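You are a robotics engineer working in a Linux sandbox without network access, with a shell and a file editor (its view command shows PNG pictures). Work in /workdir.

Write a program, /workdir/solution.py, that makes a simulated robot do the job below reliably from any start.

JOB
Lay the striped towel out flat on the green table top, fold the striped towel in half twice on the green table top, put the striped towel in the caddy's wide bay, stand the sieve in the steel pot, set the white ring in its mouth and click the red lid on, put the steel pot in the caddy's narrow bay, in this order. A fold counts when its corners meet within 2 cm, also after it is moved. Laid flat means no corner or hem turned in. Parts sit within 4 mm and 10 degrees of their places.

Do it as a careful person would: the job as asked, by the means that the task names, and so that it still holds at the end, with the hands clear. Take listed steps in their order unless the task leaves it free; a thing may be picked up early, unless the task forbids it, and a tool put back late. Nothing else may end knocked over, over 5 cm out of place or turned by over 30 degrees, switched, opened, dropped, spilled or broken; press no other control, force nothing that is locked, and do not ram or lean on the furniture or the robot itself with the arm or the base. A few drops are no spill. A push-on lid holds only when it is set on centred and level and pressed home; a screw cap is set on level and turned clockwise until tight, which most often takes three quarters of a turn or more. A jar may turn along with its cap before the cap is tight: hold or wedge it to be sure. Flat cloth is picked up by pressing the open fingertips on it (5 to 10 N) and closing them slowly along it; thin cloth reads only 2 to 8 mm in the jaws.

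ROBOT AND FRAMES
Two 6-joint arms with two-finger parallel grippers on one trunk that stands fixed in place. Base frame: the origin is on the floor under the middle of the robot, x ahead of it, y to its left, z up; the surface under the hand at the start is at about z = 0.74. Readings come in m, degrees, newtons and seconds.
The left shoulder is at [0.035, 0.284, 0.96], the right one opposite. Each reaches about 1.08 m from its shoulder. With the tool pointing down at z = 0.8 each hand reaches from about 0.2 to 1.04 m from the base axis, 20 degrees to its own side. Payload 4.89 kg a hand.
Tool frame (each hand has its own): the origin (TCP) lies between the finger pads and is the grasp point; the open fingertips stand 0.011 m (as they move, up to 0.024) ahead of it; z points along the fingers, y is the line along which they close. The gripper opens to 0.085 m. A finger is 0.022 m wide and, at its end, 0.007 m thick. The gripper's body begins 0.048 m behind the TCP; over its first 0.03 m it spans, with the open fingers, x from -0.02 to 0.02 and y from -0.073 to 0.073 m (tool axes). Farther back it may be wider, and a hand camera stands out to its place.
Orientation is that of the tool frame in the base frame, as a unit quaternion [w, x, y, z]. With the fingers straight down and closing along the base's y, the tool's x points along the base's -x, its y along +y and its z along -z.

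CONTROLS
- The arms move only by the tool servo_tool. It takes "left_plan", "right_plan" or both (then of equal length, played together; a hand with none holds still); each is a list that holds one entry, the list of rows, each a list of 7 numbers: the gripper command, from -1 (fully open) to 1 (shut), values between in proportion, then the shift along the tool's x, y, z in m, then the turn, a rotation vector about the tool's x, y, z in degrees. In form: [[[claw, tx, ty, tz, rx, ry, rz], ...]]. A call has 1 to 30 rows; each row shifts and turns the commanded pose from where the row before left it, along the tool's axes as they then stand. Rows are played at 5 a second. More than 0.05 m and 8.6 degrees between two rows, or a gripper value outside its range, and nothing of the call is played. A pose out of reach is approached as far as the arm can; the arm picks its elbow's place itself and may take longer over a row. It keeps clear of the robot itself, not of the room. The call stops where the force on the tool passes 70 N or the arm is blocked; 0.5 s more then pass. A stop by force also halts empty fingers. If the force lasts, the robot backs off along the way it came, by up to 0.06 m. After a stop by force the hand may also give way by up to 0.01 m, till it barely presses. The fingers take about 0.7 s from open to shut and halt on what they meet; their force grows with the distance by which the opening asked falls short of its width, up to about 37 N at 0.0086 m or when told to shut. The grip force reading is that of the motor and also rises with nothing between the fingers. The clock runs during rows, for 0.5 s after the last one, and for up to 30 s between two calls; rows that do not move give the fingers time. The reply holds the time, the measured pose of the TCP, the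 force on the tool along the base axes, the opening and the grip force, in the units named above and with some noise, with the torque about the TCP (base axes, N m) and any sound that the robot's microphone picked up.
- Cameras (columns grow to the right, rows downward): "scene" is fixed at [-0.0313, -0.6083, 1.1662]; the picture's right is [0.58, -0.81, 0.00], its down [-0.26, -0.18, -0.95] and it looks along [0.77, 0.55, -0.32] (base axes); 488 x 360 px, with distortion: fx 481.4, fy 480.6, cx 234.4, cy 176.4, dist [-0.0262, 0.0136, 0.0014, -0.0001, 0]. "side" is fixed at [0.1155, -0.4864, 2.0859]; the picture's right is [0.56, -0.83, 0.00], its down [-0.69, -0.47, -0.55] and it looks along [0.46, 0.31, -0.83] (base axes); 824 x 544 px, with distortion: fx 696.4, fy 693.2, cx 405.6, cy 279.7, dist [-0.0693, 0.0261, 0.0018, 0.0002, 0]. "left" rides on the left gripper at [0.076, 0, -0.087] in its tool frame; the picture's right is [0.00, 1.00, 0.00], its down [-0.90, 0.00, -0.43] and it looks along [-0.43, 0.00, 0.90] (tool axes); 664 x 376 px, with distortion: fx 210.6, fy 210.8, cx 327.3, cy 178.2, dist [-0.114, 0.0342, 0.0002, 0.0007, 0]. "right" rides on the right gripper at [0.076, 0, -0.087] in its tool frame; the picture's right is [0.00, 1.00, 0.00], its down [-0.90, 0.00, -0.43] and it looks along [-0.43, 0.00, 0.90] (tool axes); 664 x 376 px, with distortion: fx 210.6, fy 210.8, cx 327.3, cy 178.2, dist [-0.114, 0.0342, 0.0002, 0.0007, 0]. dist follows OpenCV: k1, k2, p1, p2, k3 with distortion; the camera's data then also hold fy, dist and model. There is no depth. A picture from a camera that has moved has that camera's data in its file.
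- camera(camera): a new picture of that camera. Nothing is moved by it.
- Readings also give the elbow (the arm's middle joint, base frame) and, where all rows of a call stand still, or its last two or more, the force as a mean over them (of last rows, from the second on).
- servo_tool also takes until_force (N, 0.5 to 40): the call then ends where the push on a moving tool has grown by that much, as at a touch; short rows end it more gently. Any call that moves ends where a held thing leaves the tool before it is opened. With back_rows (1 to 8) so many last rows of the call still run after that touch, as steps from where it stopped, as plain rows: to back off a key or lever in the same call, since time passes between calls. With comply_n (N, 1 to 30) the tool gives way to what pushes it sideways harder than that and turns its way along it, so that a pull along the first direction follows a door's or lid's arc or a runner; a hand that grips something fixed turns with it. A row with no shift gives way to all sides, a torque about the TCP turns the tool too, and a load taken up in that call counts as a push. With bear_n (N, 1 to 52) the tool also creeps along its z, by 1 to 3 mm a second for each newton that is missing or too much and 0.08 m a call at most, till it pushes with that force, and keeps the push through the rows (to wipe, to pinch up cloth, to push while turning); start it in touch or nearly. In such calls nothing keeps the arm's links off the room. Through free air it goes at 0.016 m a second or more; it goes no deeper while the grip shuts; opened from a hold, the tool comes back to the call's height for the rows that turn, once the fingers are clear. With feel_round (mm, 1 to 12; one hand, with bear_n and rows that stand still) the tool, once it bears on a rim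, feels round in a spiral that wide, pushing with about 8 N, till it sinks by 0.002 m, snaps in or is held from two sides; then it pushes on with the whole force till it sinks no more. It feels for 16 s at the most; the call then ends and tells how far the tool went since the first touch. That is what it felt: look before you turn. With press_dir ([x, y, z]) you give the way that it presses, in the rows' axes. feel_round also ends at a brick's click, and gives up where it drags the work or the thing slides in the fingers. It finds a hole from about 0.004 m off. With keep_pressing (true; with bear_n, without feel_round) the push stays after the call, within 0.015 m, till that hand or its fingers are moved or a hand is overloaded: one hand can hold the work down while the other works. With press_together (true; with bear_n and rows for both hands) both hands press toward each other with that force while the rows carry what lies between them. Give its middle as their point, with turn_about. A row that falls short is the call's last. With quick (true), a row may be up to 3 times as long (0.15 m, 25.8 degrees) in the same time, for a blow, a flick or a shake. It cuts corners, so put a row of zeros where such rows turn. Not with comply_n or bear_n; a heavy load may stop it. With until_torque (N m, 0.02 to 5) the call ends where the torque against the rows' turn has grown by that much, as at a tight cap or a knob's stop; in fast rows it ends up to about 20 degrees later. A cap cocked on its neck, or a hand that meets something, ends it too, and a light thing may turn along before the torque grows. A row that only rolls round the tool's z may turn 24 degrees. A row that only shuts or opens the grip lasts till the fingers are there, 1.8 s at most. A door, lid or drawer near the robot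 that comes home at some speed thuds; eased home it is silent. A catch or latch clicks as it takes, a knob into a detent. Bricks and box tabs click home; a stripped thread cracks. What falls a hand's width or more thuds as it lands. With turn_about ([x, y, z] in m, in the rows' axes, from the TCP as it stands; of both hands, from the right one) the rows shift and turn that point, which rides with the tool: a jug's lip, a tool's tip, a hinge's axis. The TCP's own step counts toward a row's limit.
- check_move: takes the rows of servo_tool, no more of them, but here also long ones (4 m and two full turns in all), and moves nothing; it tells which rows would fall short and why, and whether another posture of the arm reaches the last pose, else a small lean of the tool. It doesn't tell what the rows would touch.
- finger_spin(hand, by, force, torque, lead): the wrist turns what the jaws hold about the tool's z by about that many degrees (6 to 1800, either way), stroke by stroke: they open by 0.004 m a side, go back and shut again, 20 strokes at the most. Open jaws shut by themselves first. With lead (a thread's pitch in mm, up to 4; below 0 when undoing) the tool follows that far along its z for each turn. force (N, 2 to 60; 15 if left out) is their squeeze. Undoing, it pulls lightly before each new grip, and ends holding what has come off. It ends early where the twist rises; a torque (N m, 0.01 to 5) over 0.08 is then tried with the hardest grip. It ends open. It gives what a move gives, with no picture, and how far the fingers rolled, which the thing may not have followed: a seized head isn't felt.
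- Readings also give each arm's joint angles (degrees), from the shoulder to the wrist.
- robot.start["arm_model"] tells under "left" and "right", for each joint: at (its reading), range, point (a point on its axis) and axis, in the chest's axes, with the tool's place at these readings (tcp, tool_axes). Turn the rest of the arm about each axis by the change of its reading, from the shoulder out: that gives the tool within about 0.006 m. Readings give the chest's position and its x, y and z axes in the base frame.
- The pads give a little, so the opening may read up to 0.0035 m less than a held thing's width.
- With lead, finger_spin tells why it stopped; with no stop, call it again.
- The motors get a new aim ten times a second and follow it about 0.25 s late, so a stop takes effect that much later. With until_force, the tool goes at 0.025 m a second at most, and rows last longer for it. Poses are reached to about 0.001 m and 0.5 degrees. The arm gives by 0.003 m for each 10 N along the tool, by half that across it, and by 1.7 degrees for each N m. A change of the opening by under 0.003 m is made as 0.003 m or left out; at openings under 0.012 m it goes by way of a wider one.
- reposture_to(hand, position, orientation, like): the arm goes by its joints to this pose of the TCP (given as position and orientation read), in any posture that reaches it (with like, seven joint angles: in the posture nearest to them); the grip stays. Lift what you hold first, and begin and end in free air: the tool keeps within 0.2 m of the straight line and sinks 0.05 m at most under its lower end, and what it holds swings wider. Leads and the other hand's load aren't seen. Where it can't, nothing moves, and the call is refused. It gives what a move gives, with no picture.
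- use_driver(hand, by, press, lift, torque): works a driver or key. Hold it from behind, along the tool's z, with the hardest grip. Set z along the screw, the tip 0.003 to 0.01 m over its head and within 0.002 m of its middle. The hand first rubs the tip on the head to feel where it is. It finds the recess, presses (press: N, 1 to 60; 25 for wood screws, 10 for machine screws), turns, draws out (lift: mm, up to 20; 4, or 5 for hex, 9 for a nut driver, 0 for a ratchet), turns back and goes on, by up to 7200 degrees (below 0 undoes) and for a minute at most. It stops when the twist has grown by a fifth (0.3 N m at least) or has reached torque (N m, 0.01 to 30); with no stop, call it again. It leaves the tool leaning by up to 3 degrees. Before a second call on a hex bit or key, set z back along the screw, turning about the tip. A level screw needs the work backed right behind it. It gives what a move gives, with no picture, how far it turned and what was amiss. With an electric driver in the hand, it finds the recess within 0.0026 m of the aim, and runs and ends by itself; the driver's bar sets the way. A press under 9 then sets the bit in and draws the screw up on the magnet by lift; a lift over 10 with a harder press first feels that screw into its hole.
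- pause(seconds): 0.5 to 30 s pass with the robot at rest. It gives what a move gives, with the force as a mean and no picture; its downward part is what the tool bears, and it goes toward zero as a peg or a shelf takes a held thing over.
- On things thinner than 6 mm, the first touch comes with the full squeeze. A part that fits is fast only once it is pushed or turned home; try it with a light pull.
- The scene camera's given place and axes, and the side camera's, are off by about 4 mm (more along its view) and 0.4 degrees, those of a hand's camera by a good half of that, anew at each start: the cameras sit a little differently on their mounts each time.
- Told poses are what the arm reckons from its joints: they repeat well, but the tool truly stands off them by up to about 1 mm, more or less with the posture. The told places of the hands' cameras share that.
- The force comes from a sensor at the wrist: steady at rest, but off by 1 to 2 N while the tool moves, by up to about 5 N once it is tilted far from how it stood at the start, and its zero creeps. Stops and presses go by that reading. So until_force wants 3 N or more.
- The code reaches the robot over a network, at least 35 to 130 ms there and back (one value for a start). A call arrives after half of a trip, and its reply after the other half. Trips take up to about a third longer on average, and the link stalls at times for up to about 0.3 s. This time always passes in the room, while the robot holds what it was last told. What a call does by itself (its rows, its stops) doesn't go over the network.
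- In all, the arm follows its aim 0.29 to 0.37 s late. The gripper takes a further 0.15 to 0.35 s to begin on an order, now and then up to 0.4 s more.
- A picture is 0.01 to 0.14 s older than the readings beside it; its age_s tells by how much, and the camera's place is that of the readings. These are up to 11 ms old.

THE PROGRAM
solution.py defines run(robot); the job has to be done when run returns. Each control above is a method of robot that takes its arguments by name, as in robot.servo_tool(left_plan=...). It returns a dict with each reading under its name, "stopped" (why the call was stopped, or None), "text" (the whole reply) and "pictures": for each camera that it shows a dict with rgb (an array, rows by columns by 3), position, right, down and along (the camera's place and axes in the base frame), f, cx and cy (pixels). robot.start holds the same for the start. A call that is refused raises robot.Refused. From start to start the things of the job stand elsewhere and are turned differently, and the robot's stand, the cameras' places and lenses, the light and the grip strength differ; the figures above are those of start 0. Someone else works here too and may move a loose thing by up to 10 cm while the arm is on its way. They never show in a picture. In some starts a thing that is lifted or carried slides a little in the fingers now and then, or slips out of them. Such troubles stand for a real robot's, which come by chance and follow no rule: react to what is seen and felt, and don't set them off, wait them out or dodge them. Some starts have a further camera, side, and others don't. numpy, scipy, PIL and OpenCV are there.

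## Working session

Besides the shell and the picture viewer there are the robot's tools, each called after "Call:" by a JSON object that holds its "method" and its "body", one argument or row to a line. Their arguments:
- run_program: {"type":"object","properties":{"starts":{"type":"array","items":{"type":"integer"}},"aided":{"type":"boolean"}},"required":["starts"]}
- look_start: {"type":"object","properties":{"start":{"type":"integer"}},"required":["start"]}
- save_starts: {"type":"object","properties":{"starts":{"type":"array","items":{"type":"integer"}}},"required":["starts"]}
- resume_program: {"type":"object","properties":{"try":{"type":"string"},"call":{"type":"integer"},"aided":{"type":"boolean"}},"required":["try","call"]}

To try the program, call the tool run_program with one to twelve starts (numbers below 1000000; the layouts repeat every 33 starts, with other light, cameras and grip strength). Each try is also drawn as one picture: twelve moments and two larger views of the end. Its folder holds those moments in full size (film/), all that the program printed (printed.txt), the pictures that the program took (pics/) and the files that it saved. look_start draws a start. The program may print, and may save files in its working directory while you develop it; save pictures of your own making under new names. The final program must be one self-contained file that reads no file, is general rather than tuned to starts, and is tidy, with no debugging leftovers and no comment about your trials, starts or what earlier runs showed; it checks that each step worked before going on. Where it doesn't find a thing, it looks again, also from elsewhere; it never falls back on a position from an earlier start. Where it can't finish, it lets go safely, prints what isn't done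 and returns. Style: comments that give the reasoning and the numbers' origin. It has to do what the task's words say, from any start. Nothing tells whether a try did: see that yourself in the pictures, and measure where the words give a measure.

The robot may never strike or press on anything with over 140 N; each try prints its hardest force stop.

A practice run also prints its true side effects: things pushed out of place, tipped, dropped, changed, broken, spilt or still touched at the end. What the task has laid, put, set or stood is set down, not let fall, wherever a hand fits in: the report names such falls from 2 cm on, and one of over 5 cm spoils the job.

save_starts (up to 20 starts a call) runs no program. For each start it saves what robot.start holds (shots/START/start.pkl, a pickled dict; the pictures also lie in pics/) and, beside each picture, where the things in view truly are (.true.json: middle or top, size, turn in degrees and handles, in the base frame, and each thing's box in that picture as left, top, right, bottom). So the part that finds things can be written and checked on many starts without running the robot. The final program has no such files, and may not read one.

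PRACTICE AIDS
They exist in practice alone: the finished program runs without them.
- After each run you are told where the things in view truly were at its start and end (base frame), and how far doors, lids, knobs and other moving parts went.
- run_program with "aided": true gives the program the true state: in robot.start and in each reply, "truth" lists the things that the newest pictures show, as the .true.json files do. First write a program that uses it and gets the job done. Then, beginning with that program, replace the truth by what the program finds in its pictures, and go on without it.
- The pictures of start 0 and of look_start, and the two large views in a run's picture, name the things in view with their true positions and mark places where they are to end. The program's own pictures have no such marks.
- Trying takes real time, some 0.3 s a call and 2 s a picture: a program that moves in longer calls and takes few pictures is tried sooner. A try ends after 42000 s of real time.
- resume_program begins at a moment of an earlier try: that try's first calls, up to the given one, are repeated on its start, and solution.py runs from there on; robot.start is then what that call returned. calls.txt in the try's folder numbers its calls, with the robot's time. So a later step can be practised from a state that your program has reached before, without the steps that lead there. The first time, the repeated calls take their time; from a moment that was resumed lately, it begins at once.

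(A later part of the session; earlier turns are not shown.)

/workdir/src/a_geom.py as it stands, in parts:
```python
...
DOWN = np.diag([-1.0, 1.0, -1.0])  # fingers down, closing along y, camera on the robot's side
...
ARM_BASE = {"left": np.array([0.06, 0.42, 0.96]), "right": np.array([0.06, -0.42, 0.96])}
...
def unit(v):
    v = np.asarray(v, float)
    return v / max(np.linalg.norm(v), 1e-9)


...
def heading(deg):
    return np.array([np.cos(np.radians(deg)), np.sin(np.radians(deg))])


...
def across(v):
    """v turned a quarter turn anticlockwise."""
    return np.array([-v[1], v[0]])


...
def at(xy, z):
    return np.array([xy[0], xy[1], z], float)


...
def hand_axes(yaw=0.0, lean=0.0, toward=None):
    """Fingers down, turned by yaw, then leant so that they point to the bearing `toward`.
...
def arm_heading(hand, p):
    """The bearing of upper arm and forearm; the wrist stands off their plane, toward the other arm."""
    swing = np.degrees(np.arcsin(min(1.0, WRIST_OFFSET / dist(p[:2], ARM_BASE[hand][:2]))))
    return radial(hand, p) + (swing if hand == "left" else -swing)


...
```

```bash
cd /workdir && cat src/c_see.py
```

```text
# ----------------------------------------------------------------------------------------------
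# Seeing the table: a hand camera's picture is redrawn as a map of a level plane.
# ----------------------------------------------------------------------------------------------

# Where the open gripper stands in its own camera's picture (left half; the right is its mirror).
OWN_FINGER = np.array([(0, 376), (0, 362), (122, 262), (172, 246), (226, 198), (263, 198),
                       (263, 252), (246, 292), (262, 303), (332, 303), (332, 376)])


def disc(radius_px):
    size = 2 * int(round(radius_px)) + 1
    return cv2.getStructuringElement(cv2.MORPH_ELLIPSE, (size, size))


def grow(mask, radius_px):
    return cv2.dilate(mask.astype(np.uint8), disc(radius_px)) > 0


def shrink(mask, radius_px):
    return cv2.erode(mask.astype(np.uint8), disc(radius_px)) > 0


def blobs(mask, least_px):
    count, labels, stats, _ = cv2.connectedComponentsWithStats(mask.astype(np.uint8))
    return [labels == i for i in range(1, count) if stats[i, cv2.CC_STAT_AREA] >= least_px]


def outline(mask):
    """The (row, column) pixels round the mask's largest blob."""
    contours, _ = cv2.findContours(mask.astype(np.uint8), cv2.RETR_EXTERNAL, cv2.CHAIN_APPROX_NONE)
    return max(contours, key=cv2.contourArea)[:, 0, ::-1]


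def filled(mask):
    out = np.zeros(mask.shape, np.uint8)
    contours, _ = cv2.findContours(mask.astype(np.uint8), cv2.RETR_EXTERNAL, cv2.CHAIN_APPROX_NONE)
    cv2.drawContours(out, contours, -1, 1, -1)
    return out > 0


class Map:
    """A picture redrawn on the plane at height z; rows run along x, columns along y.

    Colours are judged by logarithms of channel ratios, taken relative to the table's own colour,
    which drops out brightness, shadows and the camera's colour cast.
    """

    def __init__(self, picture, z=TABLE_Z + 0.002, box=(0.5, 1.26, -0.56, 0.86), cell=0.002, jaws_open=True):
        self.origin, self.cell = np.array([box[0], box[2]]), cell
        self.eye = np.asarray(picture["position"], float)
        xs, ys = np.arange(box[0], box[1], cell), np.arange(box[2], box[3], cell)
        self.xy = np.stack(np.meshgrid(xs, ys, indexing="ij"), -1)
        points = np.dstack([self.xy, np.full(self.xy.shape[:2], z)])
        uv = np.nan_to_num(project(picture, points), nan=-9).astype(np.float32)
        rgb = picture["rgb"]
        free = np.ones(rgb.shape[:2], np.uint8)
        mirror = np.array([rgb.shape[1] - 9, 0]) + OWN_FINGER * [-1, 1]
        for side in (OWN_FINGER, mirror) if jaws_open else ():
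            cv2.fillPoly(free, [side.astype(np.int32)], 0)
        self.seen = shrink(cv2.remap(free, uv, None, cv2.INTER_NEAREST), 1)
        self.rgb = cv2.remap(rgb, uv, None, cv2.INTER_LINEAR)
        green, warm, light = self.tones(self.rgb)
        g, w, li = self.tones(rgb)
        top = (g > 0.1) & (w < 0.25) & (li > np.log(50)) & (free > 0)
        if top.sum() < 500:
            top = free > 0
        self.green = green / max(np.median(g[top]), 0.1)    # 1 on the table, 0 on grey and blue
        self.warm = warm - np.median(w[top])                # red over blue
        self.light = light - np.median(li[top])
        self.table = self.seen & (self.green > 0.5) & (np.abs(self.warm) < 0.27)
        self.brass = (self.green > 0.55) & (self.warm > 0.27)
        self.red = (self.green < -1.2) & (self.warm > 0.7)

    @staticmethod
    def tones(rgb):
        r, g, b = np.moveaxis(np.log(cv2.GaussianBlur(rgb.astype(np.float32), (0, 0), 0.6) + 4), -1, 0)
        return g - (r + b) / 2, r - b, (r + g + b) / 3

    def px(self, metres):
        return metres / self.cell

    def place(self, pixels):
        return self.origin + np.asarray(pixels) * self.cell

    def sample(self, layer, xy):
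        """The layer's values at places (any shape, last axis x and y)."""
        i = np.rint((np.asarray(xy) - self.origin) / self.cell).astype(int)
        return layer[np.clip(i[..., 0], 0, layer.shape[0] - 1), np.clip(i[..., 1], 0, layer.shape[1] - 1)]

    def cloth(self):
        """What is white or blue, or a stain on white; specks and lines under 4 mm are left out."""
        # Stains are as warm as wood or yellow cloth, but under 4 cm across.
        others = blobs(self.seen & (self.warm > 0.36), 0.0015 / self.cell ** 2)
        cloth = ((self.green < 0.5) | (self.light > 0.4) | (self.warm < -0.33)) & self.seen & (self.light > -0.75)
        if others:
            cloth &= ~grow(np.any(others, 0), self.px(0.002))
        return grow(shrink(cloth, self.px(0.002)), self.px(0.002)) & cloth

    def front_edge(self, y):
        """The x of the table's front edge near y. The camera has to be over the table: from in front,
        the edge's face and the shelf below it would be taken for the top."""
        top = self.top() & self.table & (np.abs(self.xy[..., 1] - y) < 0.2)
        return float(np.percentile(self.xy[top.argmax(0), 0, 0][top.any(0)], 30)) - self.cell / 2

    def top(self):
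        """The table top with all that stands on it: the hull of the large green patches."""
        patches = blobs(shrink(self.table, self.px(0.006)), 0.01 / self.cell ** 2)
        out = np.zeros(self.table.shape, np.uint8)
        if patches:
            points = np.argwhere(grow(np.any(patches, 0), self.px(0.006)))[:, ::-1]
            cv2.fillConvexPoly(out, cv2.convexHull(points.astype(np.int32)), 1)
        return out > 0


# ----------------------------------------------------------------------------------------------
# Seeing the towel
# ----------------------------------------------------------------------------------------------

# Measured on the flat towel: its size, and the band that holds the two blue stripes, as distances
# from a short hem.
TOWEL_LONG, TOWEL_SHORT = 0.40, 0.27
STRIPES = (0.025, 0.053)


def patch(us, vs):
    return np.array([(u, v) for u in us for v in vs]) / 1000


class Corner:
    """A corner of the towel, with the directions in which its short and its long hem leave it."""

    def __init__(self, xy, short, long, score):
        self.xy, self.short, self.long, self.score = xy, short, long, score
        self.inward = unit(short + long)


class Towel:
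    """The towel's silhouette in a map: the blob of cloth that has most blue."""

    def __init__(self, view):
        self.view = view
        top = view.top()
        cloth = view.cloth() & top
        self.blue = cloth & (view.warm < -0.25) & (view.green < 0.6)
        # In a heap the stripes may all be hidden; then the largest bright blob is taken.
        bright = cloth & (view.light > 0.25)
        worth = [((b & self.blue).sum() + 0.02 * (b & bright).sum(), b) for b in blobs(cloth, 0.004 / view.cell ** 2)]
        merit, best = max(worth, key=lambda w: w[0], default=(0, None))
        self.found = merit * view.cell ** 2 > 1e-4
        if not self.found:
            return
        self.mask = filled(best)
        self.blue &= self.mask
        self.white = self.mask & ~self.blue
        self.bare = view.seen & ~self.mask
        self.rim = view.place(outline(self.mask))
        self.area = self.mask.sum() * view.cell ** 2
        self.centre = view.xy[self.mask].mean(0)
        self.whole = not (grow(self.mask, 2) & ~view.seen).any()
        self.obstacles = shrink(top & view.seen & ~view.table & ~grow(self.mask, view.px(0.008)), 1)

    def share(self, layer, origin, u, v, points):
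        """The share of a patch (in the axes u and v from origin) that lies on the layer."""
        return float(self.view.sample(layer, origin + points[:, :1] * u + points[:, 1:] * v).mean())

    def corners(self):
        """Corners on the silhouette, best first.

        A corner shows a white hem, then the stripes running out at the long hem, and table along
        both hems. That pattern is tried at every convex place of the rim, in every direction and
        mirrored; the product of the parts' shares is the score.
        """
        inner = np.arange(5, 30, 6)
        parts = [(self.white, patch(inner, (5, 10, 15, 20)), 1.0),
                 (self.blue, patch(inner, (28, 31, 46, 49)), 0.85),
                 (self.white, patch(inner, (59, 65)), 1.0),
                 (self.bare, patch(np.arange(-2, 32, 6), (-5, -10)), 1.0),
                 (self.bare, patch((-5, -10), np.arange(0, 54, 7)), 1.0)]
        ring = np.array([heading(a) for a in range(0, 360, 20)]) * 0.012
        convex = self.view.sample(self.mask, self.rim[:, None] + ring).mean(1) < 0.42
        spots = self.rim[convex]
        angles = np.arange(0, 360, 6)
        u = np.array([heading(a) for a in angles] * 2)
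        v = np.array([heading(a + side) for side in (90, -90) for a in angles])
        score = np.ones((len(spots), len(u)))
        for layer, points, full in parts:
            offsets = points[None, :, :1] * u[:, None] + points[None, :, 1:] * v[:, None]
            score *= np.minimum(1, self.view.sample(layer, spots[:, None, None] + offsets).mean(-1) / full)
        out = []
        while score.size and score.max() > 0.3:
            i = score.max(1).argmax()
            near = np.linalg.norm(spots - spots[i], axis=1) < 0.03
            best = score[i].max()
            # Neighbouring places and directions that fit about as well are averaged.
            same = (u @ u[score[i].argmax()] > 0.9) & (v @ v[score[i].argmax()] > 0.9)
            weight = np.maximum(score - 0.85 * best, 0) * near[:, None] * same
            short = unit(weight.sum(0) @ u)
            out.append(Corner(weight.sum(1) @ spots / weight.sum(), short, unit(weight.sum(0) @ v), best))
            score[near] = 0
        return out

    def tip(self, xy):
        """A place on the rim as a makeshift corner that points away from the cloth round it."""
        near = self.view.xy[self.mask & (np.linalg.norm(self.view.xy - xy, axis=-1) < 0.04)]
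        inward = bearing(near.mean(0) - xy)
        return Corner(np.asarray(xy, float), heading(inward - 45), heading(inward + 45), 0.0)

    def tips(self):
        """The silhouette's outermost places, farthest from its middle first."""
        places = [self.rim[(self.rim @ heading(a)).argmax()] for a in range(0, 360, 45)]
        return [self.tip(p) for p in sorted(places, key=lambda p: -dist(p, self.centre))]

    def stripe_run(self, corner):
        """How much of the two stripes runs on unbroken from a corner; 1 is the whole short hem."""
        _, labels = cv2.connectedComponents(self.blue.astype(np.uint8), connectivity=4)
        points = patch((10, 20, 30), np.arange(22, 58, 2))
        own = np.unique(self.view.sample(labels, corner.xy + points[:, :1] * corner.short + points[:, 1:] * corner.long))
        run = (self.view.xy[np.isin(labels, own[own > 0])] - corner.xy) @ corner.short
        counts = np.histogram(run, np.arange(0.01, TOWEL_SHORT - 0.02, 0.01))[0]
        return float(np.minimum(1, counts / max(1, 0.85 * np.median(counts[:8]))).mean())

    def long_hems(self, corners):
        """Pairs (left, right) of corners with a straight long hem between them, best first.

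        The far end need not look like a corner: it is enough that the silhouette comes to a point
        there. Of two flaps, the one whose stripes are whole lies on top and lifts off freely.
        """
        out = []
        for c in corners:
            if c.score < 0.45:
                continue
            reach = (self.rim - c.xy) @ c.long
            reach[np.abs((self.rim - c.xy) @ c.short) > 0.065] = 0
            ends = [e for e in corners if abs(dist(e.xy, c.xy) - TOWEL_LONG) < 0.025 and e.score > 0.45
                    and unit(e.xy - c.xy) @ c.long > 0.98 and e.long @ c.long < -0.9]
            end = ends[0] if ends else self.tip(self.rim[reach.argmax()])
            along = unit(end.xy - c.xy)
            inward = across(along) * np.sign(across(along) @ c.short)
            covered = self.share(self.mask, c.xy, along, inward, patch(np.arange(30, 350, 10), (18,)))
            striped = self.share(self.blue, end.xy, -along, inward, patch(np.arange(15, 70, 3), (0, 6, 12, 18)))
            log('   cand', c.xy, round(c.score, 2), dist(end.xy, c.xy), covered, striped, self.stripe_run(c))  #DBG
            # An end that shows stripes may be curled in further than one that doesn't.
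            if not (-0.06 if striped > 0.07 else -0.03) < dist(end.xy, c.xy) - TOWEL_LONG < 0.04 or covered < 0.9:
                continue
            end = Corner(end.xy, inward, -along, end.score)
            merit = 0.2 * c.score + end.score + 6 * self.stripe_run(c) + 0.2 * (striped > 0.07)
            # The hem that trailed behind in the last lay is the near one, and the likelier to be clean.
            merit += 0.4 * (inward[0] > 0.9) - 30 * max(0, TOWEL_LONG + 0.005 - dist(end.xy, c.xy)) * (end.score > 0)
            if abs(along[1]) > 0.3:
                out.append((merit, sorted((c, end), key=lambda k: -k.xy[1])))
        return [pair for _, pair in sorted(out, key=lambda o: -o[0])]

    def frame(self):
        """The corners of the four-sided figure fitted to the rim: near right, near left, far left,
        far right. Lines are fitted to the middle of each side, as the corners are blurred."""
        box = cv2.boxPoints(cv2.minAreaRect((self.rim * 1000).astype(np.float32))).astype(float) / 1000
        box = box[np.argsort([bearing(p - box.mean(0)) % 360 for p in box])][[2, 1, 0, 3]]
        lines = []
        for a, b in zip(box, np.roll(box, -1, 0)):
            u = unit(b - a)
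            along, off = (self.rim - a) @ u / dist(a, b), np.abs((self.rim - a) @ across(u))
            side = self.rim[(along > 0.05) & (along < 0.95) & (off < 0.025)]
            if len(side) < 5:
                return box
            ux, uy, x, y = cv2.fitLine((side * 1000).astype(np.float32), cv2.DIST_L1, 0, 0.01, 0.01).ravel()
            lines.append((across([ux, uy]), across([ux, uy]) @ [x, y] / 1000))
        return np.array([np.linalg.solve([m[0], n[0]], [m[1], n[1]]) for m, n in zip(lines[-1:] + lines, lines)], float)

    def misfit(self):
        """How far the rim falls short of the fitted figure: at its corners, and anywhere along it."""
        frame = self.frame()
        sides = np.concatenate([np.linspace(a, b, 30) for a, b in zip(frame, np.roll(frame, -1, 0))])
        gaps = np.linalg.norm(sides[:, None] - self.rim, axis=-1).min(1)
        return gaps[::30], gaps.max()

    def flat(self):
        frame = self.frame()
        sides = np.sort(np.linalg.norm(frame - np.roll(frame, -1, 0), axis=1))
        wanted = np.array([TOWEL_SHORT, TOWEL_SHORT, TOWEL_LONG, TOWEL_LONG]) * 1.03
        log('flat?', sides.astype(float), *self.misfit(), np.array([c.score for c in self.corners()]), dist(frame[0], frame[2]) - dist(frame[1], frame[3]))  #DBG
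        return np.abs(sides - wanted).max() < 0.012 and self.misfit()[1] < 0.011


def corner_near(picture, guess, pointing, z, front):
    """From a close picture: the corner of the cloth near `guess` that points along `pointing`, or None."""
    box = (guess[0] - 0.08, guess[0] + 0.08, guess[1] - 0.08, guess[1] + 0.08)
    view = Map(picture, z, box, cell=0.001, jaws_open=False)
    patches = blobs(view.cloth() & (view.xy[..., 0] > front), 0.001 / view.cell ** 2)
    if not patches:
        return None
    cloth = np.any(patches, 0)
    points = view.xy[cloth]
    reach = points @ unit(pointing)
    corner = points[reach > reach.max() - 0.0015].mean(0)
    # Round a true corner about a quarter is cloth, and most of the rest is bare table.
    ring = corner + 0.012 * np.array([heading(a) for a in range(0, 360, 10)])
    bare = view.sample(view.table, ring) | (ring[:, 0] < front + 0.002)
    dbg_corner(view, cloth, guess, corner, bare.mean())  #DBG
    return corner if bare.mean() > 0.4 and dist(corner, guess) < 0.06 else None


def edge_near(picture, front, y):
    """From a close picture taken over the table: the x of its front edge at y, or `front` if it is hidden."""
    view = Map(picture, TABLE_Z, (front - 0.015, front + 0.015, y - 0.01, y + 0.01), cell=0.0005, jaws_open=False)
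    on_top = view.table.mean(1) > 0.5
    return front - 0.015 + view.cell * (~on_top).sum() if on_top[-6:].all() and not on_top[2:8].any() else front
```

```bash
cd /workdir && grep -n -A22 "^FLAT" runs/021_start6/log.txt | cut -c1-330 | head -60; cat dev/pick.py
```

```text
47:FLAT
48-[29] t=64.7 +2.1 6 rows {'quick': True} | l [0.673, 0.3736, 0.816] e=[1.3, 2.6, 0.3] F=[0.0, -0.7, 0.5] w=0.0 | r [0.6628, 0.0005, 0.8154] e=[0.3, -0.0, -0.3] F=[-0.1, -1.8, 0.4] w=0.0
49-[30] cam left
50-   TRUE [[0.627, -0.021, 0.743], [0.889, -0.001, 0.757], [0.908, 0.393, 0.748], [0.638, 0.393, 0.741]] open 0.96 top 0.757 d01,23,03,12,02,13 [263, 270, 414, 395, 500, 467]
51-[31] cam right
52-   TRUE [[0.627, -0.021, 0.743], [0.889, -0.001, 0.757], [0.908, 0.393, 0.748], [0.638, 0.393, 0.741]] open 0.96 top 0.757 d01,23,03,12,02,13 [263, 270, 414, 395, 500, 467]
53-   corner [0.6366, 0.3947] vs guess [10.0, -2.0] vs true [-1.0, 2.0] bare 0.6667
54-   corner [0.6306, -0.0211] vs guess [13.0, 3.0] vs true [4.0, -0.0] bare 0.7222
55-[32] t=66.1 +1.4 3 rows  | l [0.6825, 0.3722, 0.7681] e=[1.1, 2.7, -0.6] F=[0.3, -0.4, 0.8] w=0.0 | r [0.6766, 0.0027, 0.7684] e=[0.8, -1.0, -0.3] F=[0.7, -0.6, 1.2] w=0.0
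56-[33] t=68.2 +2.1 7 rows {'bear_n': 4} | l [0.6279, 0.3723, 0.7662] e=[1.9, 2.6, 2.5] F=[1.5, -0.9, 3.9] w=0.0 | r [0.6315, 0.0034, 0.7652] e=[0.5, -0.5, 1.5] F=[1.7, -0.5, 2.8] w=0.0
57-[34] t=69.5 +1.3 3 rows  | l [0.6265, 0.3712, 0.8249] e=[-1.4, -1.1, -0.1] F=[0.1, -0.1, -0.2] w=0.0 | r [0.6309, 0.0032, 0.8236] e=[-0.6, -0.2, -0.4] F=[1.0, 0.1, 0.0] w=0.0
58-edge [np.float64(0.6040000000000001), np.float64(0.6090000000000001)] [[0.6, 0.3767], [0.605, -0.0031]] 0.0
59-[35] t=71.4 +1.9 7 rows {'quick': True} | l [0.5266, 0.3761, 0.8022] e=[10.2, -0.6, 60.4] F=[1.1, -0.8, 0.8] w=0.0403 | r [0.5273, -0.0038, 0.7737] e=[5.9, -0.7, 31.9] F=[1.2, 1.7, 1.7] w=0.04 left hand out of reach, approached as far as the arm can: row 5 (row 5: the arm can't take that pose from this posture; short by 0.03 
60-[36] t=72.3 +0.9 6 rows  | l [0.5273, 0.3759, 0.8016] e=[-49.1, -0.8, 59.8] F=[1.3, -0.9, 0.4] w=0.0403 | r [0.5367, -0.0035, 0.7656] e=[-44.7, -0.4, 23.8] F=[-0.1, 1.2, 1.6] w=0.04 left hand out of reach, approached as far as the arm can: row 1 (row 1: the arm can't take that pose from this posture; short by 0.017 m and 6.0 
61-[37] cam left
62-   TRUE [[0.586, -0.02, 0.73], [0.846, -0.001, 0.757], [0.854, 0.4, 0.748], [0.586, 0.39, 0.732]] open 0.97 top 0.757 d01,23,03,12,02,13 [262, 269, 410, 401, 499, 470]
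63-[38] cam right
64-   TRUE [[0.586, -0.02, 0.73], [0.846, -0.001, 0.757], [0.854, 0.4, 0.748], [0.586, 0.39, 0.732]] open 0.97 top 0.757 d01,23,03,12,02,13 [262, 269, 410, 401, 499, 470]
65-[39] t=74.2 +1.9 1 rows  | l [0.5272, 0.3759, 0.8016] e=[-0.1, 0.0, 0.0] F=[1.3, -0.8, 0.5] w=0.0 | r [0.5366, -0.0036, 0.7656] e=[-0.1, -0.1, 0.0] F=[0.6, 0.9, 1.2] w=0.0
66-[40] cam left
67-   TRUE [[0.586, -0.02, 0.73], [0.846, -0.001, 0.757], [0.854, 0.4, 0.748], [0.586, 0.39, 0.732]] open 0.97 top 0.757 d01,23,03,12,02,13 [262, 269, 410, 401, 499, 470]
68-[41] cam right
69-   TRUE [[0.586, -0.02, 0.73], [0.846, -0.001, 0.757], [0.854, 0.4, 0.748], [0.586, 0.39, 0.732]] open 0.97 top 0.757 d01,23,03,12,02,13 [262, 269, 410, 401, 499, 470]
import cv2,numpy as np,sys,glob,os,re
sys.path.insert(0,'dev'); from util import tile
# pick.py cols scale PATTERN_FROM PATTERN_TO runs... : pictures taken between two log marks
cols,sc,a,b=int(sys.argv[1]),float(sys.argv[2]),sys.argv[3],sys.argv[4]; ims=[]
cams=os.environ.get('CAMS','left,right,scene').split(',')
for r in sys.argv[5:]:
    pics=sorted(glob.glob(f'runs/{r}/pics/*.png'),key=lambda f:int(os.path.basename(f).split('_')[0])); pics=[p for p in pics if not os.path.basename(p).startswith('000')]
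    on=False;k=0; mine=[]
    for l in open(f'runs/{r}/log.txt'):
        if re.match(a,l): on=True
        elif re.match(b,l): on=False
        m=re.match(r'\[\d+\] cam (\w+)',l)
        if m:
            if on and m[1] in cams and k<len(pics): mine.append(pics[k])
            k+=1
    for f in mine:
        im=cv2.imread(f); im=im[40:280,150:510] if im.shape[1]==664 else cv2.resize(im,(360,240),interpolation=cv2.INTER_AREA)
        im=cv2.resize(im,None,fx=sc,fy=sc,interpolation=cv2.INTER_CUBIC); cv2.putText(im,r.split('start')[-1]+' '+os.path.basename(f)[:-4],(4,14),0,0.5,(0,255,255),1); ims.append(im)
cv2.imwrite('dev/m.png',tile(ims,cols))
```

```bash
cd /workdir && grep -h "^\[35\]" runs/021_start6/log.txt; grep -h -B0 "out of reach" runs/021_start*/log.txt | sed 's/.*left hand out/left hand out/' | cut -c1-400 | head -20; python3 - <<'E'
import pickle
s=pickle.load(open('shots/0/start.pkl','rb'))
import pprint; pprint.pprint(s['arm_model'])
E
cat dev/fake2.py
```

```text
[35] t=71.4 +1.9 7 rows {'quick': True} | l [0.5266, 0.3761, 0.8022] e=[10.2, -0.6, 60.4] F=[1.1, -0.8, 0.8] w=0.0403 | r [0.5273, -0.0038, 0.7737] e=[5.9, -0.7, 31.9] F=[1.2, 1.7, 1.7] w=0.04 left hand out of reach, approached as far as the arm can: row 5 (row 5: the arm can't take that pose from this posture; short by 0.03 m and 13.0 degrees)
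left hand out of reach, approached as far as the arm can: row 5 (row 5: joint 4 at its end (1 is at the shoulder); short by 0.024 m and 10.0 degrees)
left hand out of reach, approached as far as the arm can: row 1 (row 1: joint 4 at its end (1 is at the shoulder); short by 0.016 m and 6.0 degrees)
--
left hand out of reach, approached as far as the arm can: row 2 (row 2: joint 4 at its end (1 is at the shoulder); short by 0.014 m and 6.0 degrees)
--
left hand out of reach, approached as far as the arm can: row 5 (row 5: joint 4 at its end (1 is at the shoulder); short by 0.023 m and 10.0 degrees)
left hand out of reach, approached as far as the arm can: row 1 (row 1: joint 4 at its end (1 is at the shoulder); short by 0.015 m and 6.0 degrees)
--
left hand out of reach, approached as far as the arm can: row 2 (row 2: joint 4 at its end (1 is at the shoulder); short by 0.014 m and 6.0 degrees)
--
left hand out of reach, approached as far as the arm can: row 5 (row 5: joint 4 at its end (1 is at the shoulder); short by 0.023 m and 10.0 degrees)
left hand out of reach, approached as far as the arm can: row 1 (row 1: joint 4 at its end (1 is at the shoulder); short by 0.016 m and 6.0 degrees)
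--
left hand out of reach, approached as far as the arm can: row 2 (row 2: joint 4 at its end (1 is at the shoulder); short by 0.014 m and 6.0 degrees)
--
left hand out of reach, approached as far as the arm can: row 5 (row 5: joint 4 at its end (1 is at the shoulder); short by 0.022 m and 10.0 degrees)
left hand out of reach, approached as far as the arm can: row 1 (row 1: joint 4 at its end (1 is at the shoulder); short by 0.015 m and 6.0 degrees)
--
left hand out of reach, approached as far as the arm can: row 2 (row 2: joint 4 at its end (1 is at the shoulder); short by 0.013 m and 6.0 degrees)
--
{'left': {'at': [10.65, 3.33, 0.0, 104.23, 107.57, 90.0, 10.62],
          'axis': [[0.0, 0.0, -1.0],
                   [0.1849, 0.9828, 0.0],
                   [0.0, 0.0, 0.0],
                   [0.1849, 0.9828, 0.0],
                   [-0.1849, -0.9828, 0.0],
                   [0.9828, -0.1849, 0.0003],
                   [-0.0003, 0.0001, 1.0]],
          'point': [[0.06, 0.42, 0.0],
                    [0.0345, 0.2844, 0.0],
                    [0.0345, 0.2844, 0.0],
                    [0.0829, 0.4086, 0.4243],
                    [0.4502, 0.3395, 0.306],
                    [0.4268, 0.2146, 0.306],
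                    [0.5251, 0.1962, 0.2061]],
          'range': [[-170.0, 170.0],
                    [-95.0, 112.0],
                    [0.0, 0.0],
                    [2.0, 164.0],
                    [-66.0, 273.0],
                    [-170.0, 170.0],
                    [-175.0, 175.0]],
          'slides': [False, False, False, False, False, False, False],
          'tcp': [0.5251, 0.1961, 0.064],
          'tool_axes': [[-1.0, 0.0007, -0.0003],
                        [0.0007, 1.0, -0.0001],
                        [0.0003, -0.0001, -1.0]]},
 'right': {'at': [-3.98, 18.48, 0.0, 86.59, 105.17, 90.0, -3.97],
           'axis': [[0.0, 0.0, 1.0],
                    [0.0694, 0.9976, 0.0],
                    [0.0, 0.0, 0.0],
                    [0.0694, 0.9976, 0.0],
                    [-0.0694, -0.9976, 0.0],
                    [-0.9976, 0.0694, -0.0016],
                    [0.0016, -0.0002, -1.0]],
           'point': [[0.06, -0.42, 0.0],
                     [0.0696, -0.2823, 0.0],
                     [0.0696, -0.2823, 0.0],
                     [0.1949, -0.4224, 0.4031],
                     [0.5725, -0.4486, 0.3011],
                     [0.5813, -0.3219, 0.3011],
                     [0.6812, -0.3289, 0.2013]],
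           'range': [[-170.0, 170.0],
                     [-95.0, 112.0],
                     [0.0, 0.0],
                     [2.0, 164.0],
                     [-66.0, 273.0],
                     [-170.0, 170.0],
                     [-175.0, 175.0]],
           'slides': [False, False, False, False, False, False, False],
           'tcp': [0.6815, -0.3289, 0.0593],
           'tool_axes': [[-1.0, 0.0002, -0.0016],
                         [0.0002, 1.0, -0.0002],
                         [0.0016, -0.0002, -1.0]]}}
# dry run with a made-up towel: checks reach, wrist, arm-to-arm clearance
import sys; sys.path.insert(0,'dev')
import fake; from fake import *
g={}; exec(compile(open('/workdir/solution.py').read(),'/workdir/solution.py','exec'),g); fake.g=g
dx,dy=float(sys.argv[1]),float(sys.argv[2])
def caps(h,p,A):
    w=p-0.242*A[:,2]; al=g['at'](g['heading'](g['arm_heading'](h,w)),0); ax=g['at'](g['across'](al[:2]),0); inw=ax*(-1 if h=='left' else 1)
    w1=w-0.1*g['unit'](np.cross(A[:,2],ax)); B=g['ARM_BASE'][h]; f=w1-0.127*inw; v=f-B; r,z=v@al,v[2]; L=min(np.hypot(r,z),0.8169)
    a=np.arctan2(z,r)+np.arccos((0.425**2+L*L-0.392**2)/(2*0.425*L)); E=B+0.425*(np.cos(a)*al+np.sin(a)*g['UP'])
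    flex=180-np.degrees(np.arccos((0.425**2+0.392**2-L*L)/(2*0.425*0.392)))
    if flex>155: print('ELBOW',h,p,flex)
    return {'upper':(B+0.138*inw,E+0.138*inw,0.06),'elbow':(E,E+0.15*inw,0.06),'fore':(E,f,0.045),'w1':(f,w1,0.045),'w2':(w1,w,0.045),'hand':(w,p-0.06*A[:,2],0.045),
      'link':(p+A@(0,.06,-.07),p+A@(0,-.06,-.07),0.02),'cam':(p+A@(0.076,0.02,-.1),p+A@(0.076,-0.02,-.1),0.025)}
def clearance(st):
    a,b=caps('left',*st['left']),caps('right',*st['right']); t=np.linspace(0,1,12)[:,None]
    return min((np.linalg.norm((x[0]+t*(x[1]-x[0]))[:,None]-(y[0]+t*(y[1]-y[0])),axis=-1).min()-x[2]-y[2],k,l) for k,x in a.items() for l,y in b.items())
old=g['Arms'].rows
def rows(s,ways,quick):
    st=dict(s.aim); out=old(s,ways,quick); worst=(9,)
    for i in range(len(next(iter(out.values())))):
        for h in out:
            r=out[h][i]; p,A=st[h]; st[h]=p+A@r[1:4],A@Rotation.from_rotvec(r[4:],degrees=True).as_matrix()
        worst=min(worst,clearance(st))
    if worst[0]<0.07: print('CLOSE',s.reply['time_s'],round(worst[0],3),worst[1:],{h:st[h][0] for h in st})
    return out
g['Arms'].rows=rows
class T:
    found=True
    def __init__(s,x0,x1,y0,y1): s.f=np.array([[x0,y0],[x0,y1],[x1,y1],[x1,y0]])+[dx,dy]
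    def frame(s): return s.f
    def flat(s): return True
    def misfit(s): return 0,0
Y=0.17-dy
seq=[T(.635,.77,-.035,.375),T(.616,1.028,Y-.068,Y+.068),T(.635,.84,Y-.068,Y+.068)]
J=g['TowelJob']
def survey(s):
    s.front,s.right,s.left=0.604+dx,-0.1+dy,0.47+dy; s.middle=np.array([0.774+dx,0.165+dy]); return T(.635,.91,-.035,.375)
def look(s,near,height=1.05,layers=1): s.view(near,height=height); return seq.pop(0)
J.survey,J.look=survey,look
g['Towel']=lambda v:T(.616,.82,Y-.068,Y+.068); g['dbg_towel']=lambda t:0; g['Map']=lambda *a:0
g['corner_near']=lambda pic,guess,*a: guess+0.002; g['edge_near']=lambda p,f,y:f
class C: narrow_side=np.array([0,-1.]); wide_bay=np.array([0.905+dx,-0.213+dy])
g['CADDY']=lambda p:C
os.makedirs('/tmp/fake',exist_ok=True); os.chdir('/tmp/fake'); open('log.txt','w')
g['run'](Fake(5,['/workdir/runs/020_start4/pics/000_left.png']))
```

```bash
cd /workdir && cat > dev/kin.py <<'E'
import numpy as np, sys
exec(open('/workdir/src/a_geom.py').read())
def joints(h,p,A):
    """lift, elbow, wrist1, wrist2 of the starting posture"""
    w=p-0.242*A[:,2]; hd=arm_heading(h,w); al=at(heading(hd),0); ax=at(across(al[:2]),0)
    u=unit(np.cross(A[:,2],ax)); v=w-0.1*u-ARM_BASE[h]; r,z=v@al,v[2]; L=np.hypot(r,z)
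    if L>0.8169: return None
    lift=90-np.degrees(np.arctan2(z,r)+np.arccos((0.425**2+L*L-0.392**2)/(2*0.425*L)))
    flex=180-np.degrees(np.arccos((0.425**2+0.392**2-L*L)/(2*0.425*0.392)))
    pitch=np.degrees(np.arctan2(u[2],u@al))
    return np.array([hd,lift,flex,lift+flex+pitch,np.degrees(np.arccos(A[:,2]@ax))])
if __name__=='__main__':
    print(joints('left',np.array([0.5253,0.1959,1.0238]),DOWN))
    for h,ys,side in(('left',(0.32,0.38,0.44),-1),('right',(-0.05,0.05,0.13),1)):
      for y in ys:
        for yaw in (-45,-30,-15,0,15,30):
            out=[]
            for back in (0,0.03,0.06):
                best=0
                for lean in range(0,100):
                    A=hand_axes(yaw+90*side,lean,yaw); p=at(np.array([0.6,y])-back*heading(yaw),0.741)-0.024*A[:,2]
                    j=joints(h,p,A)
                    if j[3]>270 or j[1]>110: break
                    best=lean
                out.append(best)
            print(h,y,yaw,out,joints(h,p,A).round())
E
python3 dev/kin.py; grep -n -A40 "def stow" dev/d_towel_020.py
```

```text
[-11.48114159   3.62724106 103.94510253 107.57234359  90.        ]
left 0.32 -45 [87, 88, 93] [ 45.  69. 109. 357. 176.]
left 0.32 -30 [76, 75, 75] [ 41.  80. 138. 271. 156.]
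left 0.32 -15 [68, 64, 60] [ 24.  70. 146. 271. 123.]
left 0.32 0 [67, 63, 59] [  6.  68. 144. 272.  95.]
left 0.32 15 [73, 70, 67] [-12.  70. 135. 271.  66.]
left 0.32 30 [83, 82, 82] [-25.  77. 116. 271.  35.]
left 0.38 -45 [89, 99, 99] [ 52.  64. 110.  30. 169.]
left 0.38 -30 [81, 81, 84] [ 52.  84. 130. 273. 170.]
left 0.38 -15 [70, 66, 63] [ 38.  73. 146. 270. 136.]
left 0.38 0 [65, 61, 57] [ 21.  68. 147. 271. 107.]
left 0.38 15 [68, 65, 61] [  2.  68. 141. 271.  79.]
left 0.38 30 [78, 76, 75] [-14.  74. 126. 271.  47.]
left 0.44 -45 [99, 99, 99] [ 57.  61. 109.  43. 165.]
left 0.44 -30 [85, 87, 89] [ 59.  83. 117. 290. 179.]
left 0.44 -15 [74, 72, 71] [ 52.  79. 142. 271. 151.]
left 0.44 0 [66, 62, 58] [ 35.  70. 148. 271. 119.]
left 0.44 15 [66, 62, 58] [ 17.  67. 145. 271.  91.]
left 0.44 30 [73, 70, 68] [ -1.  71. 134. 271.  61.]
right -0.05 -45 [99, 99, 99] [ 52.  87.  39. -18. 169.]
right -0.05 -30 [98, 96, 95] [ 52.  90.  58. 273. 170.]
right -0.05 -15 [98, 97, 95] [ 49.  85.  82. 270. 153.]
right -0.05 0 [93, 90, 88] [ 43.  79. 102. 270. 133.]
right -0.05 15 [85, 81, 78] [ 31.  74. 118. 271. 106.]
right -0.05 30 [82, 77, 73] [ 17.  72. 125. 271.  77.]
393:    def stow(self, towel, caddy):
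394-        arms = self.arms
395-        goal, length = self.slide_to_edge(towel)
396-        towel = self.look(goal + [0.03, 0], height=0.98, layers=4)
397-        self.front = towel.view.front_edge(goal[1])
398-        _, _, far_left, far_right = frame = towel.frame()
399-        along = unit(far_left + far_right - frame[0] - frame[1])
400-        on_table = ((far_left + far_right)[0] / 2 - self.front) / along[0]
401-        gap = 0.008
402-        grip = (far_left + far_right) / 2 - (on_table + gap) * along
403-        bite = length - on_table - gap
404-        log('stow', frame, self.front, bite, bearing(along))  #DBG
405-
406-        def station(xy, height, heading, lean, rows):
407-            axes = hand_axes(bearing(heading) + 90, lean, bearing(heading))
408-            p = at(xy, TABLE_Z + height) - tip_length(0) * axes[:, 2]
409-            return To(p, within_reach("right", p, axes), rows=rows)
410-
411-        middle = 3 * LAYER
412-        self.travel({"left": [PARKED["left"]], "right": [station(grip - 0.09 * along, 0.2, along, 85, 1), To(opening=0.07)]})
413-        arms.move({"right": [station(grip - 0.06 * along, middle, along, 85, 5), station(grip, middle, along, 85, 4)]})
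414-        dbg_pics(arms, ["right"])  #DBG
415-        arms.move({"right": [To(opening=0, rows=5), To(rows=2)]})
416-        dbg_pics(arms, ["right"])  #DBG
417-        inward = across(caddy.narrow_side)
418-        inward = inward * np.sign(inward[0])
419-        hang, above = length - bite, VAR['above3']
420-        end = caddy.wide_bay - (length / 2 - bite - 0.45 * above) * inward
421-        top = hang + 0.09
422-        arms.move({"right": [station(grip + 0.01 * along, 0.05, along, 70, 3), station(grip + 0.07 * along, 0.13, along, 45, 4),
423-                             station(grip + 0.8 * hang * along, hang + 0.01, along, 15, 4),
424-                             station(grip + 0.8 * hang * along, top, along, 10, 2),
425-                             station(end + (hang + 0.005) * inward, top, inward, 10, 12), To(rows=3)]})
426-        dbg_pics(arms, ["scene", "right"])  #DBG
427-        floor = CADDY_FLOOR + 2 * LAYER
428-        arms.move({"right": [station(end + (hang + 0.005) * inward, hang + 0.03, inward, 10, 3),
429-                             station(end + (hang - 0.04) * inward, hang - 0.025, inward, 20, 3),
430-                             station(end + 0.03 * inward, floor + 0.035 + above, inward, 25, 6),
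431-                             station(end, floor + above, inward, 25, 3)]})
432-        dbg_pics(arms, ["right"])  #DBG
433-        self.let_go({"right": -inward}, min(bite - 0.005, 0.028))Traceback (most recent call last):
  File "/workdir/dev/kin.py", line 23, in <module>
    if j[3]>270 or j[1]>110: break
       ~^^^
TypeError: 'NoneType' object is not subscriptable
```

```bash
cd /workdir && python3 dev/seq.py 0.36 8 021_start1 021_start9 021_start22 021_start8 021_start6; cat dev/seq.py; ls runs/021_start3/c*.png runs/021_start16/c*.png
```

```text
import sys,glob,cv2,numpy as np
sys.path.insert(0,'dev'); from util import tile
sc=float(sys.argv[1]); cols=int(sys.argv[2]); rows=[]
for d in sys.argv[3:]:
    ims=[]
    for f in sorted(glob.glob(f'runs/{d}/v*.png')):
        im=cv2.resize(cv2.imread(f),None,fx=sc,fy=sc,interpolation=cv2.INTER_AREA)
        cv2.putText(im,d.split('start')[-1],(im.shape[1]-45,14),0,0.45,(255,255,255),1); ims.append(im)
    if ims: rows.append(tile(ims,cols))
cv2.imwrite('dev/m.png',np.vstack(rows))
runs/021_start16/c031.png
runs/021_start16/c038.png
runs/021_start3/c048.png
runs/021_start3/c055.png
runs/021_start3/c066.png
```

View /workdir/dev/m.png

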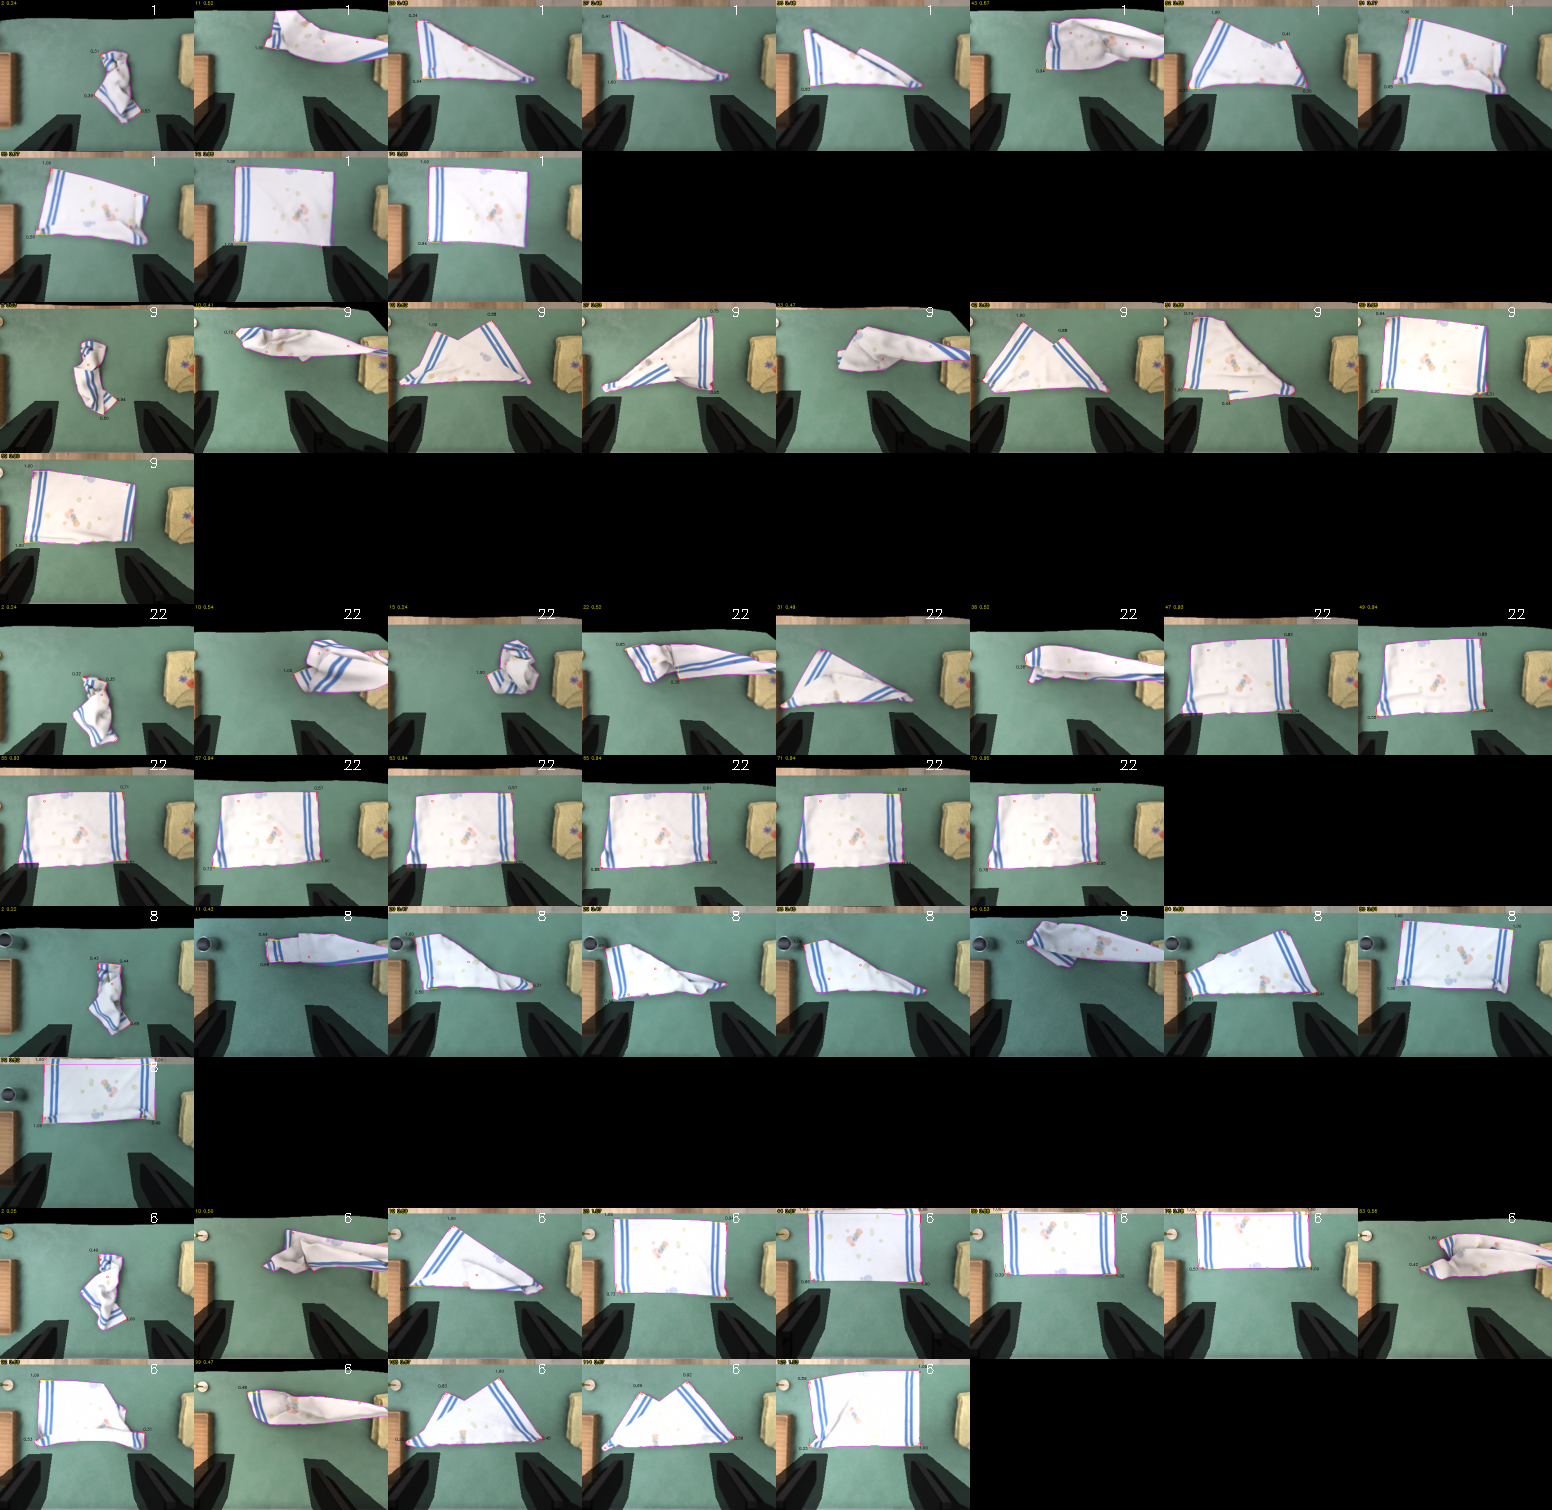

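```bash
cd /workdir && python3 - <<'E'
import cv2,numpy as np,glob
ims=[cv2.imread(f) for f in ['runs/021_start16/c031.png','runs/021_start3/c048.png']+sorted(glob.glob('runs/021_start6/c*.png'))[:2]]
cv2.imwrite('dev/m.png',np.hstack([i[:320,:320] for i in ims]))
E
grep -A14 "^hem True" runs/021_start22/log.txt | cut -c1-260 | head -16
```

```text
hem True [([0.967, 0.332], 1.0), ([0.99, -0.072], 0.55)] [(-87, 0), (78, 34)]
[50] t=111.1 +2.3 6 rows {'quick': True} | l [0.9542, 0.3143, 0.8323] e=[0.4, 1.4, -0.0] F=[0.2, 0.0, 0.0] w=0.0399 | r [0.9661, -0.1005, 0.8269] e=[-0.3, -0.9, 0.8] F=[1.7, 0.9, 0.1] w=0.0395
[51] t=112.3 +1.2 3 rows  | l [0.9541, 0.3144, 0.7671] e=[0.3, 1.5, -0.2] F=[0.1, -0.2, 0.2] w=0.0399 | r [0.9718, -0.0733, 0.7704] e=[-0.3, -1.0, 0.7] F=[1.5, 0.8, 0.1] w=0.0395
[52] t=115.6 +3.3 10 rows {'bear_n': 7} | l [0.9348, 0.3134, 0.7656] e=[1.0, 1.7, 2.3] F=[1.6, 0.2, 6.8] w=0.0028 | r [0.9553, -0.0655, 0.765] e=[2.8, 2.7, -0.7] F=[6.5, -0.7, 8.6] w=0.0
[53] t=117.8 +2.2 5 rows  | l [0.9342, 0.3134, 0.8209] e=[-0.6, -0.0, -2.6] F=[0.0, -0.1, -0.9] w=0.0395 | r [0.9538, -0.0639, 0.8187] e=[-1.8, 0.5, -4.6] F=[1.9, 0.7, -0.6] w=0.0399
[54] t=120.0 +2.2 7 rows {'quick': True} | l [0.8246, 0.1372, 1.047] e=[-0.4, -1.8, -3.0] F=[0.3, 0.1, -0.3] w=0.0851 | r [0.6175, -0.2486, 1.0155] e=[-2.5, 1.4, -4.5] F=[0.6, 0.1, -0.2] w=0.0851
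[55] cam left
   TRUE [[0.963, 0.331, 0.741], [0.719, 0.316, 0.741], [0.751, 0.024, 0.741], [0.995, -0.068, 0.741]] open 0.86 top 0.759 d01,23,03,12,02,13 [244, 261, 400, 294, 373, 473]
[56] t=121.3 +1.3 2 rows {'quick': True} | l [0.8555, 0.1292, 1.0763] e=[-0.5, -1.8, -3.7] F=[-0.3, -0.1, -0.3] w=0.0851 | r [0.6173, -0.2484, 1.0156] e=[-2.7, 1.6, -4.4] F=[0.5, 0.2, 0.0] w=0.0851
[57] cam left
   TRUE [[0.963, 0.331, 0.741], [0.719, 0.316, 0.741], [0.751, 0.024, 0.741], [0.995, -0.068, 0.741]] open 0.86 top 0.759 d01,23,03,12,02,13 [244, 261, 400, 294, 373, 473]
flat? [0.2631, 0.2834, 0.3342, 0.4067] [0.0037, 0.0073, 0.007, 0.011] 0.0145 [1.0, 0.7265, 0.5695] -0.0592
   cand [0.9647, 0.3319] 1.0 0.4048 1.0 0.2368 1.0
   cand [0.992, -0.072] 0.73 0.4048 1.0 0.25 0.6182
   cand [0.7209, 0.3119] 0.57 0.3655 1.0 0.0 0.9995
hem True [([0.965, 0.332], 1.0), ([0.992, -0.072], 0.73)] [(-86, 0), (74, 30)]
```

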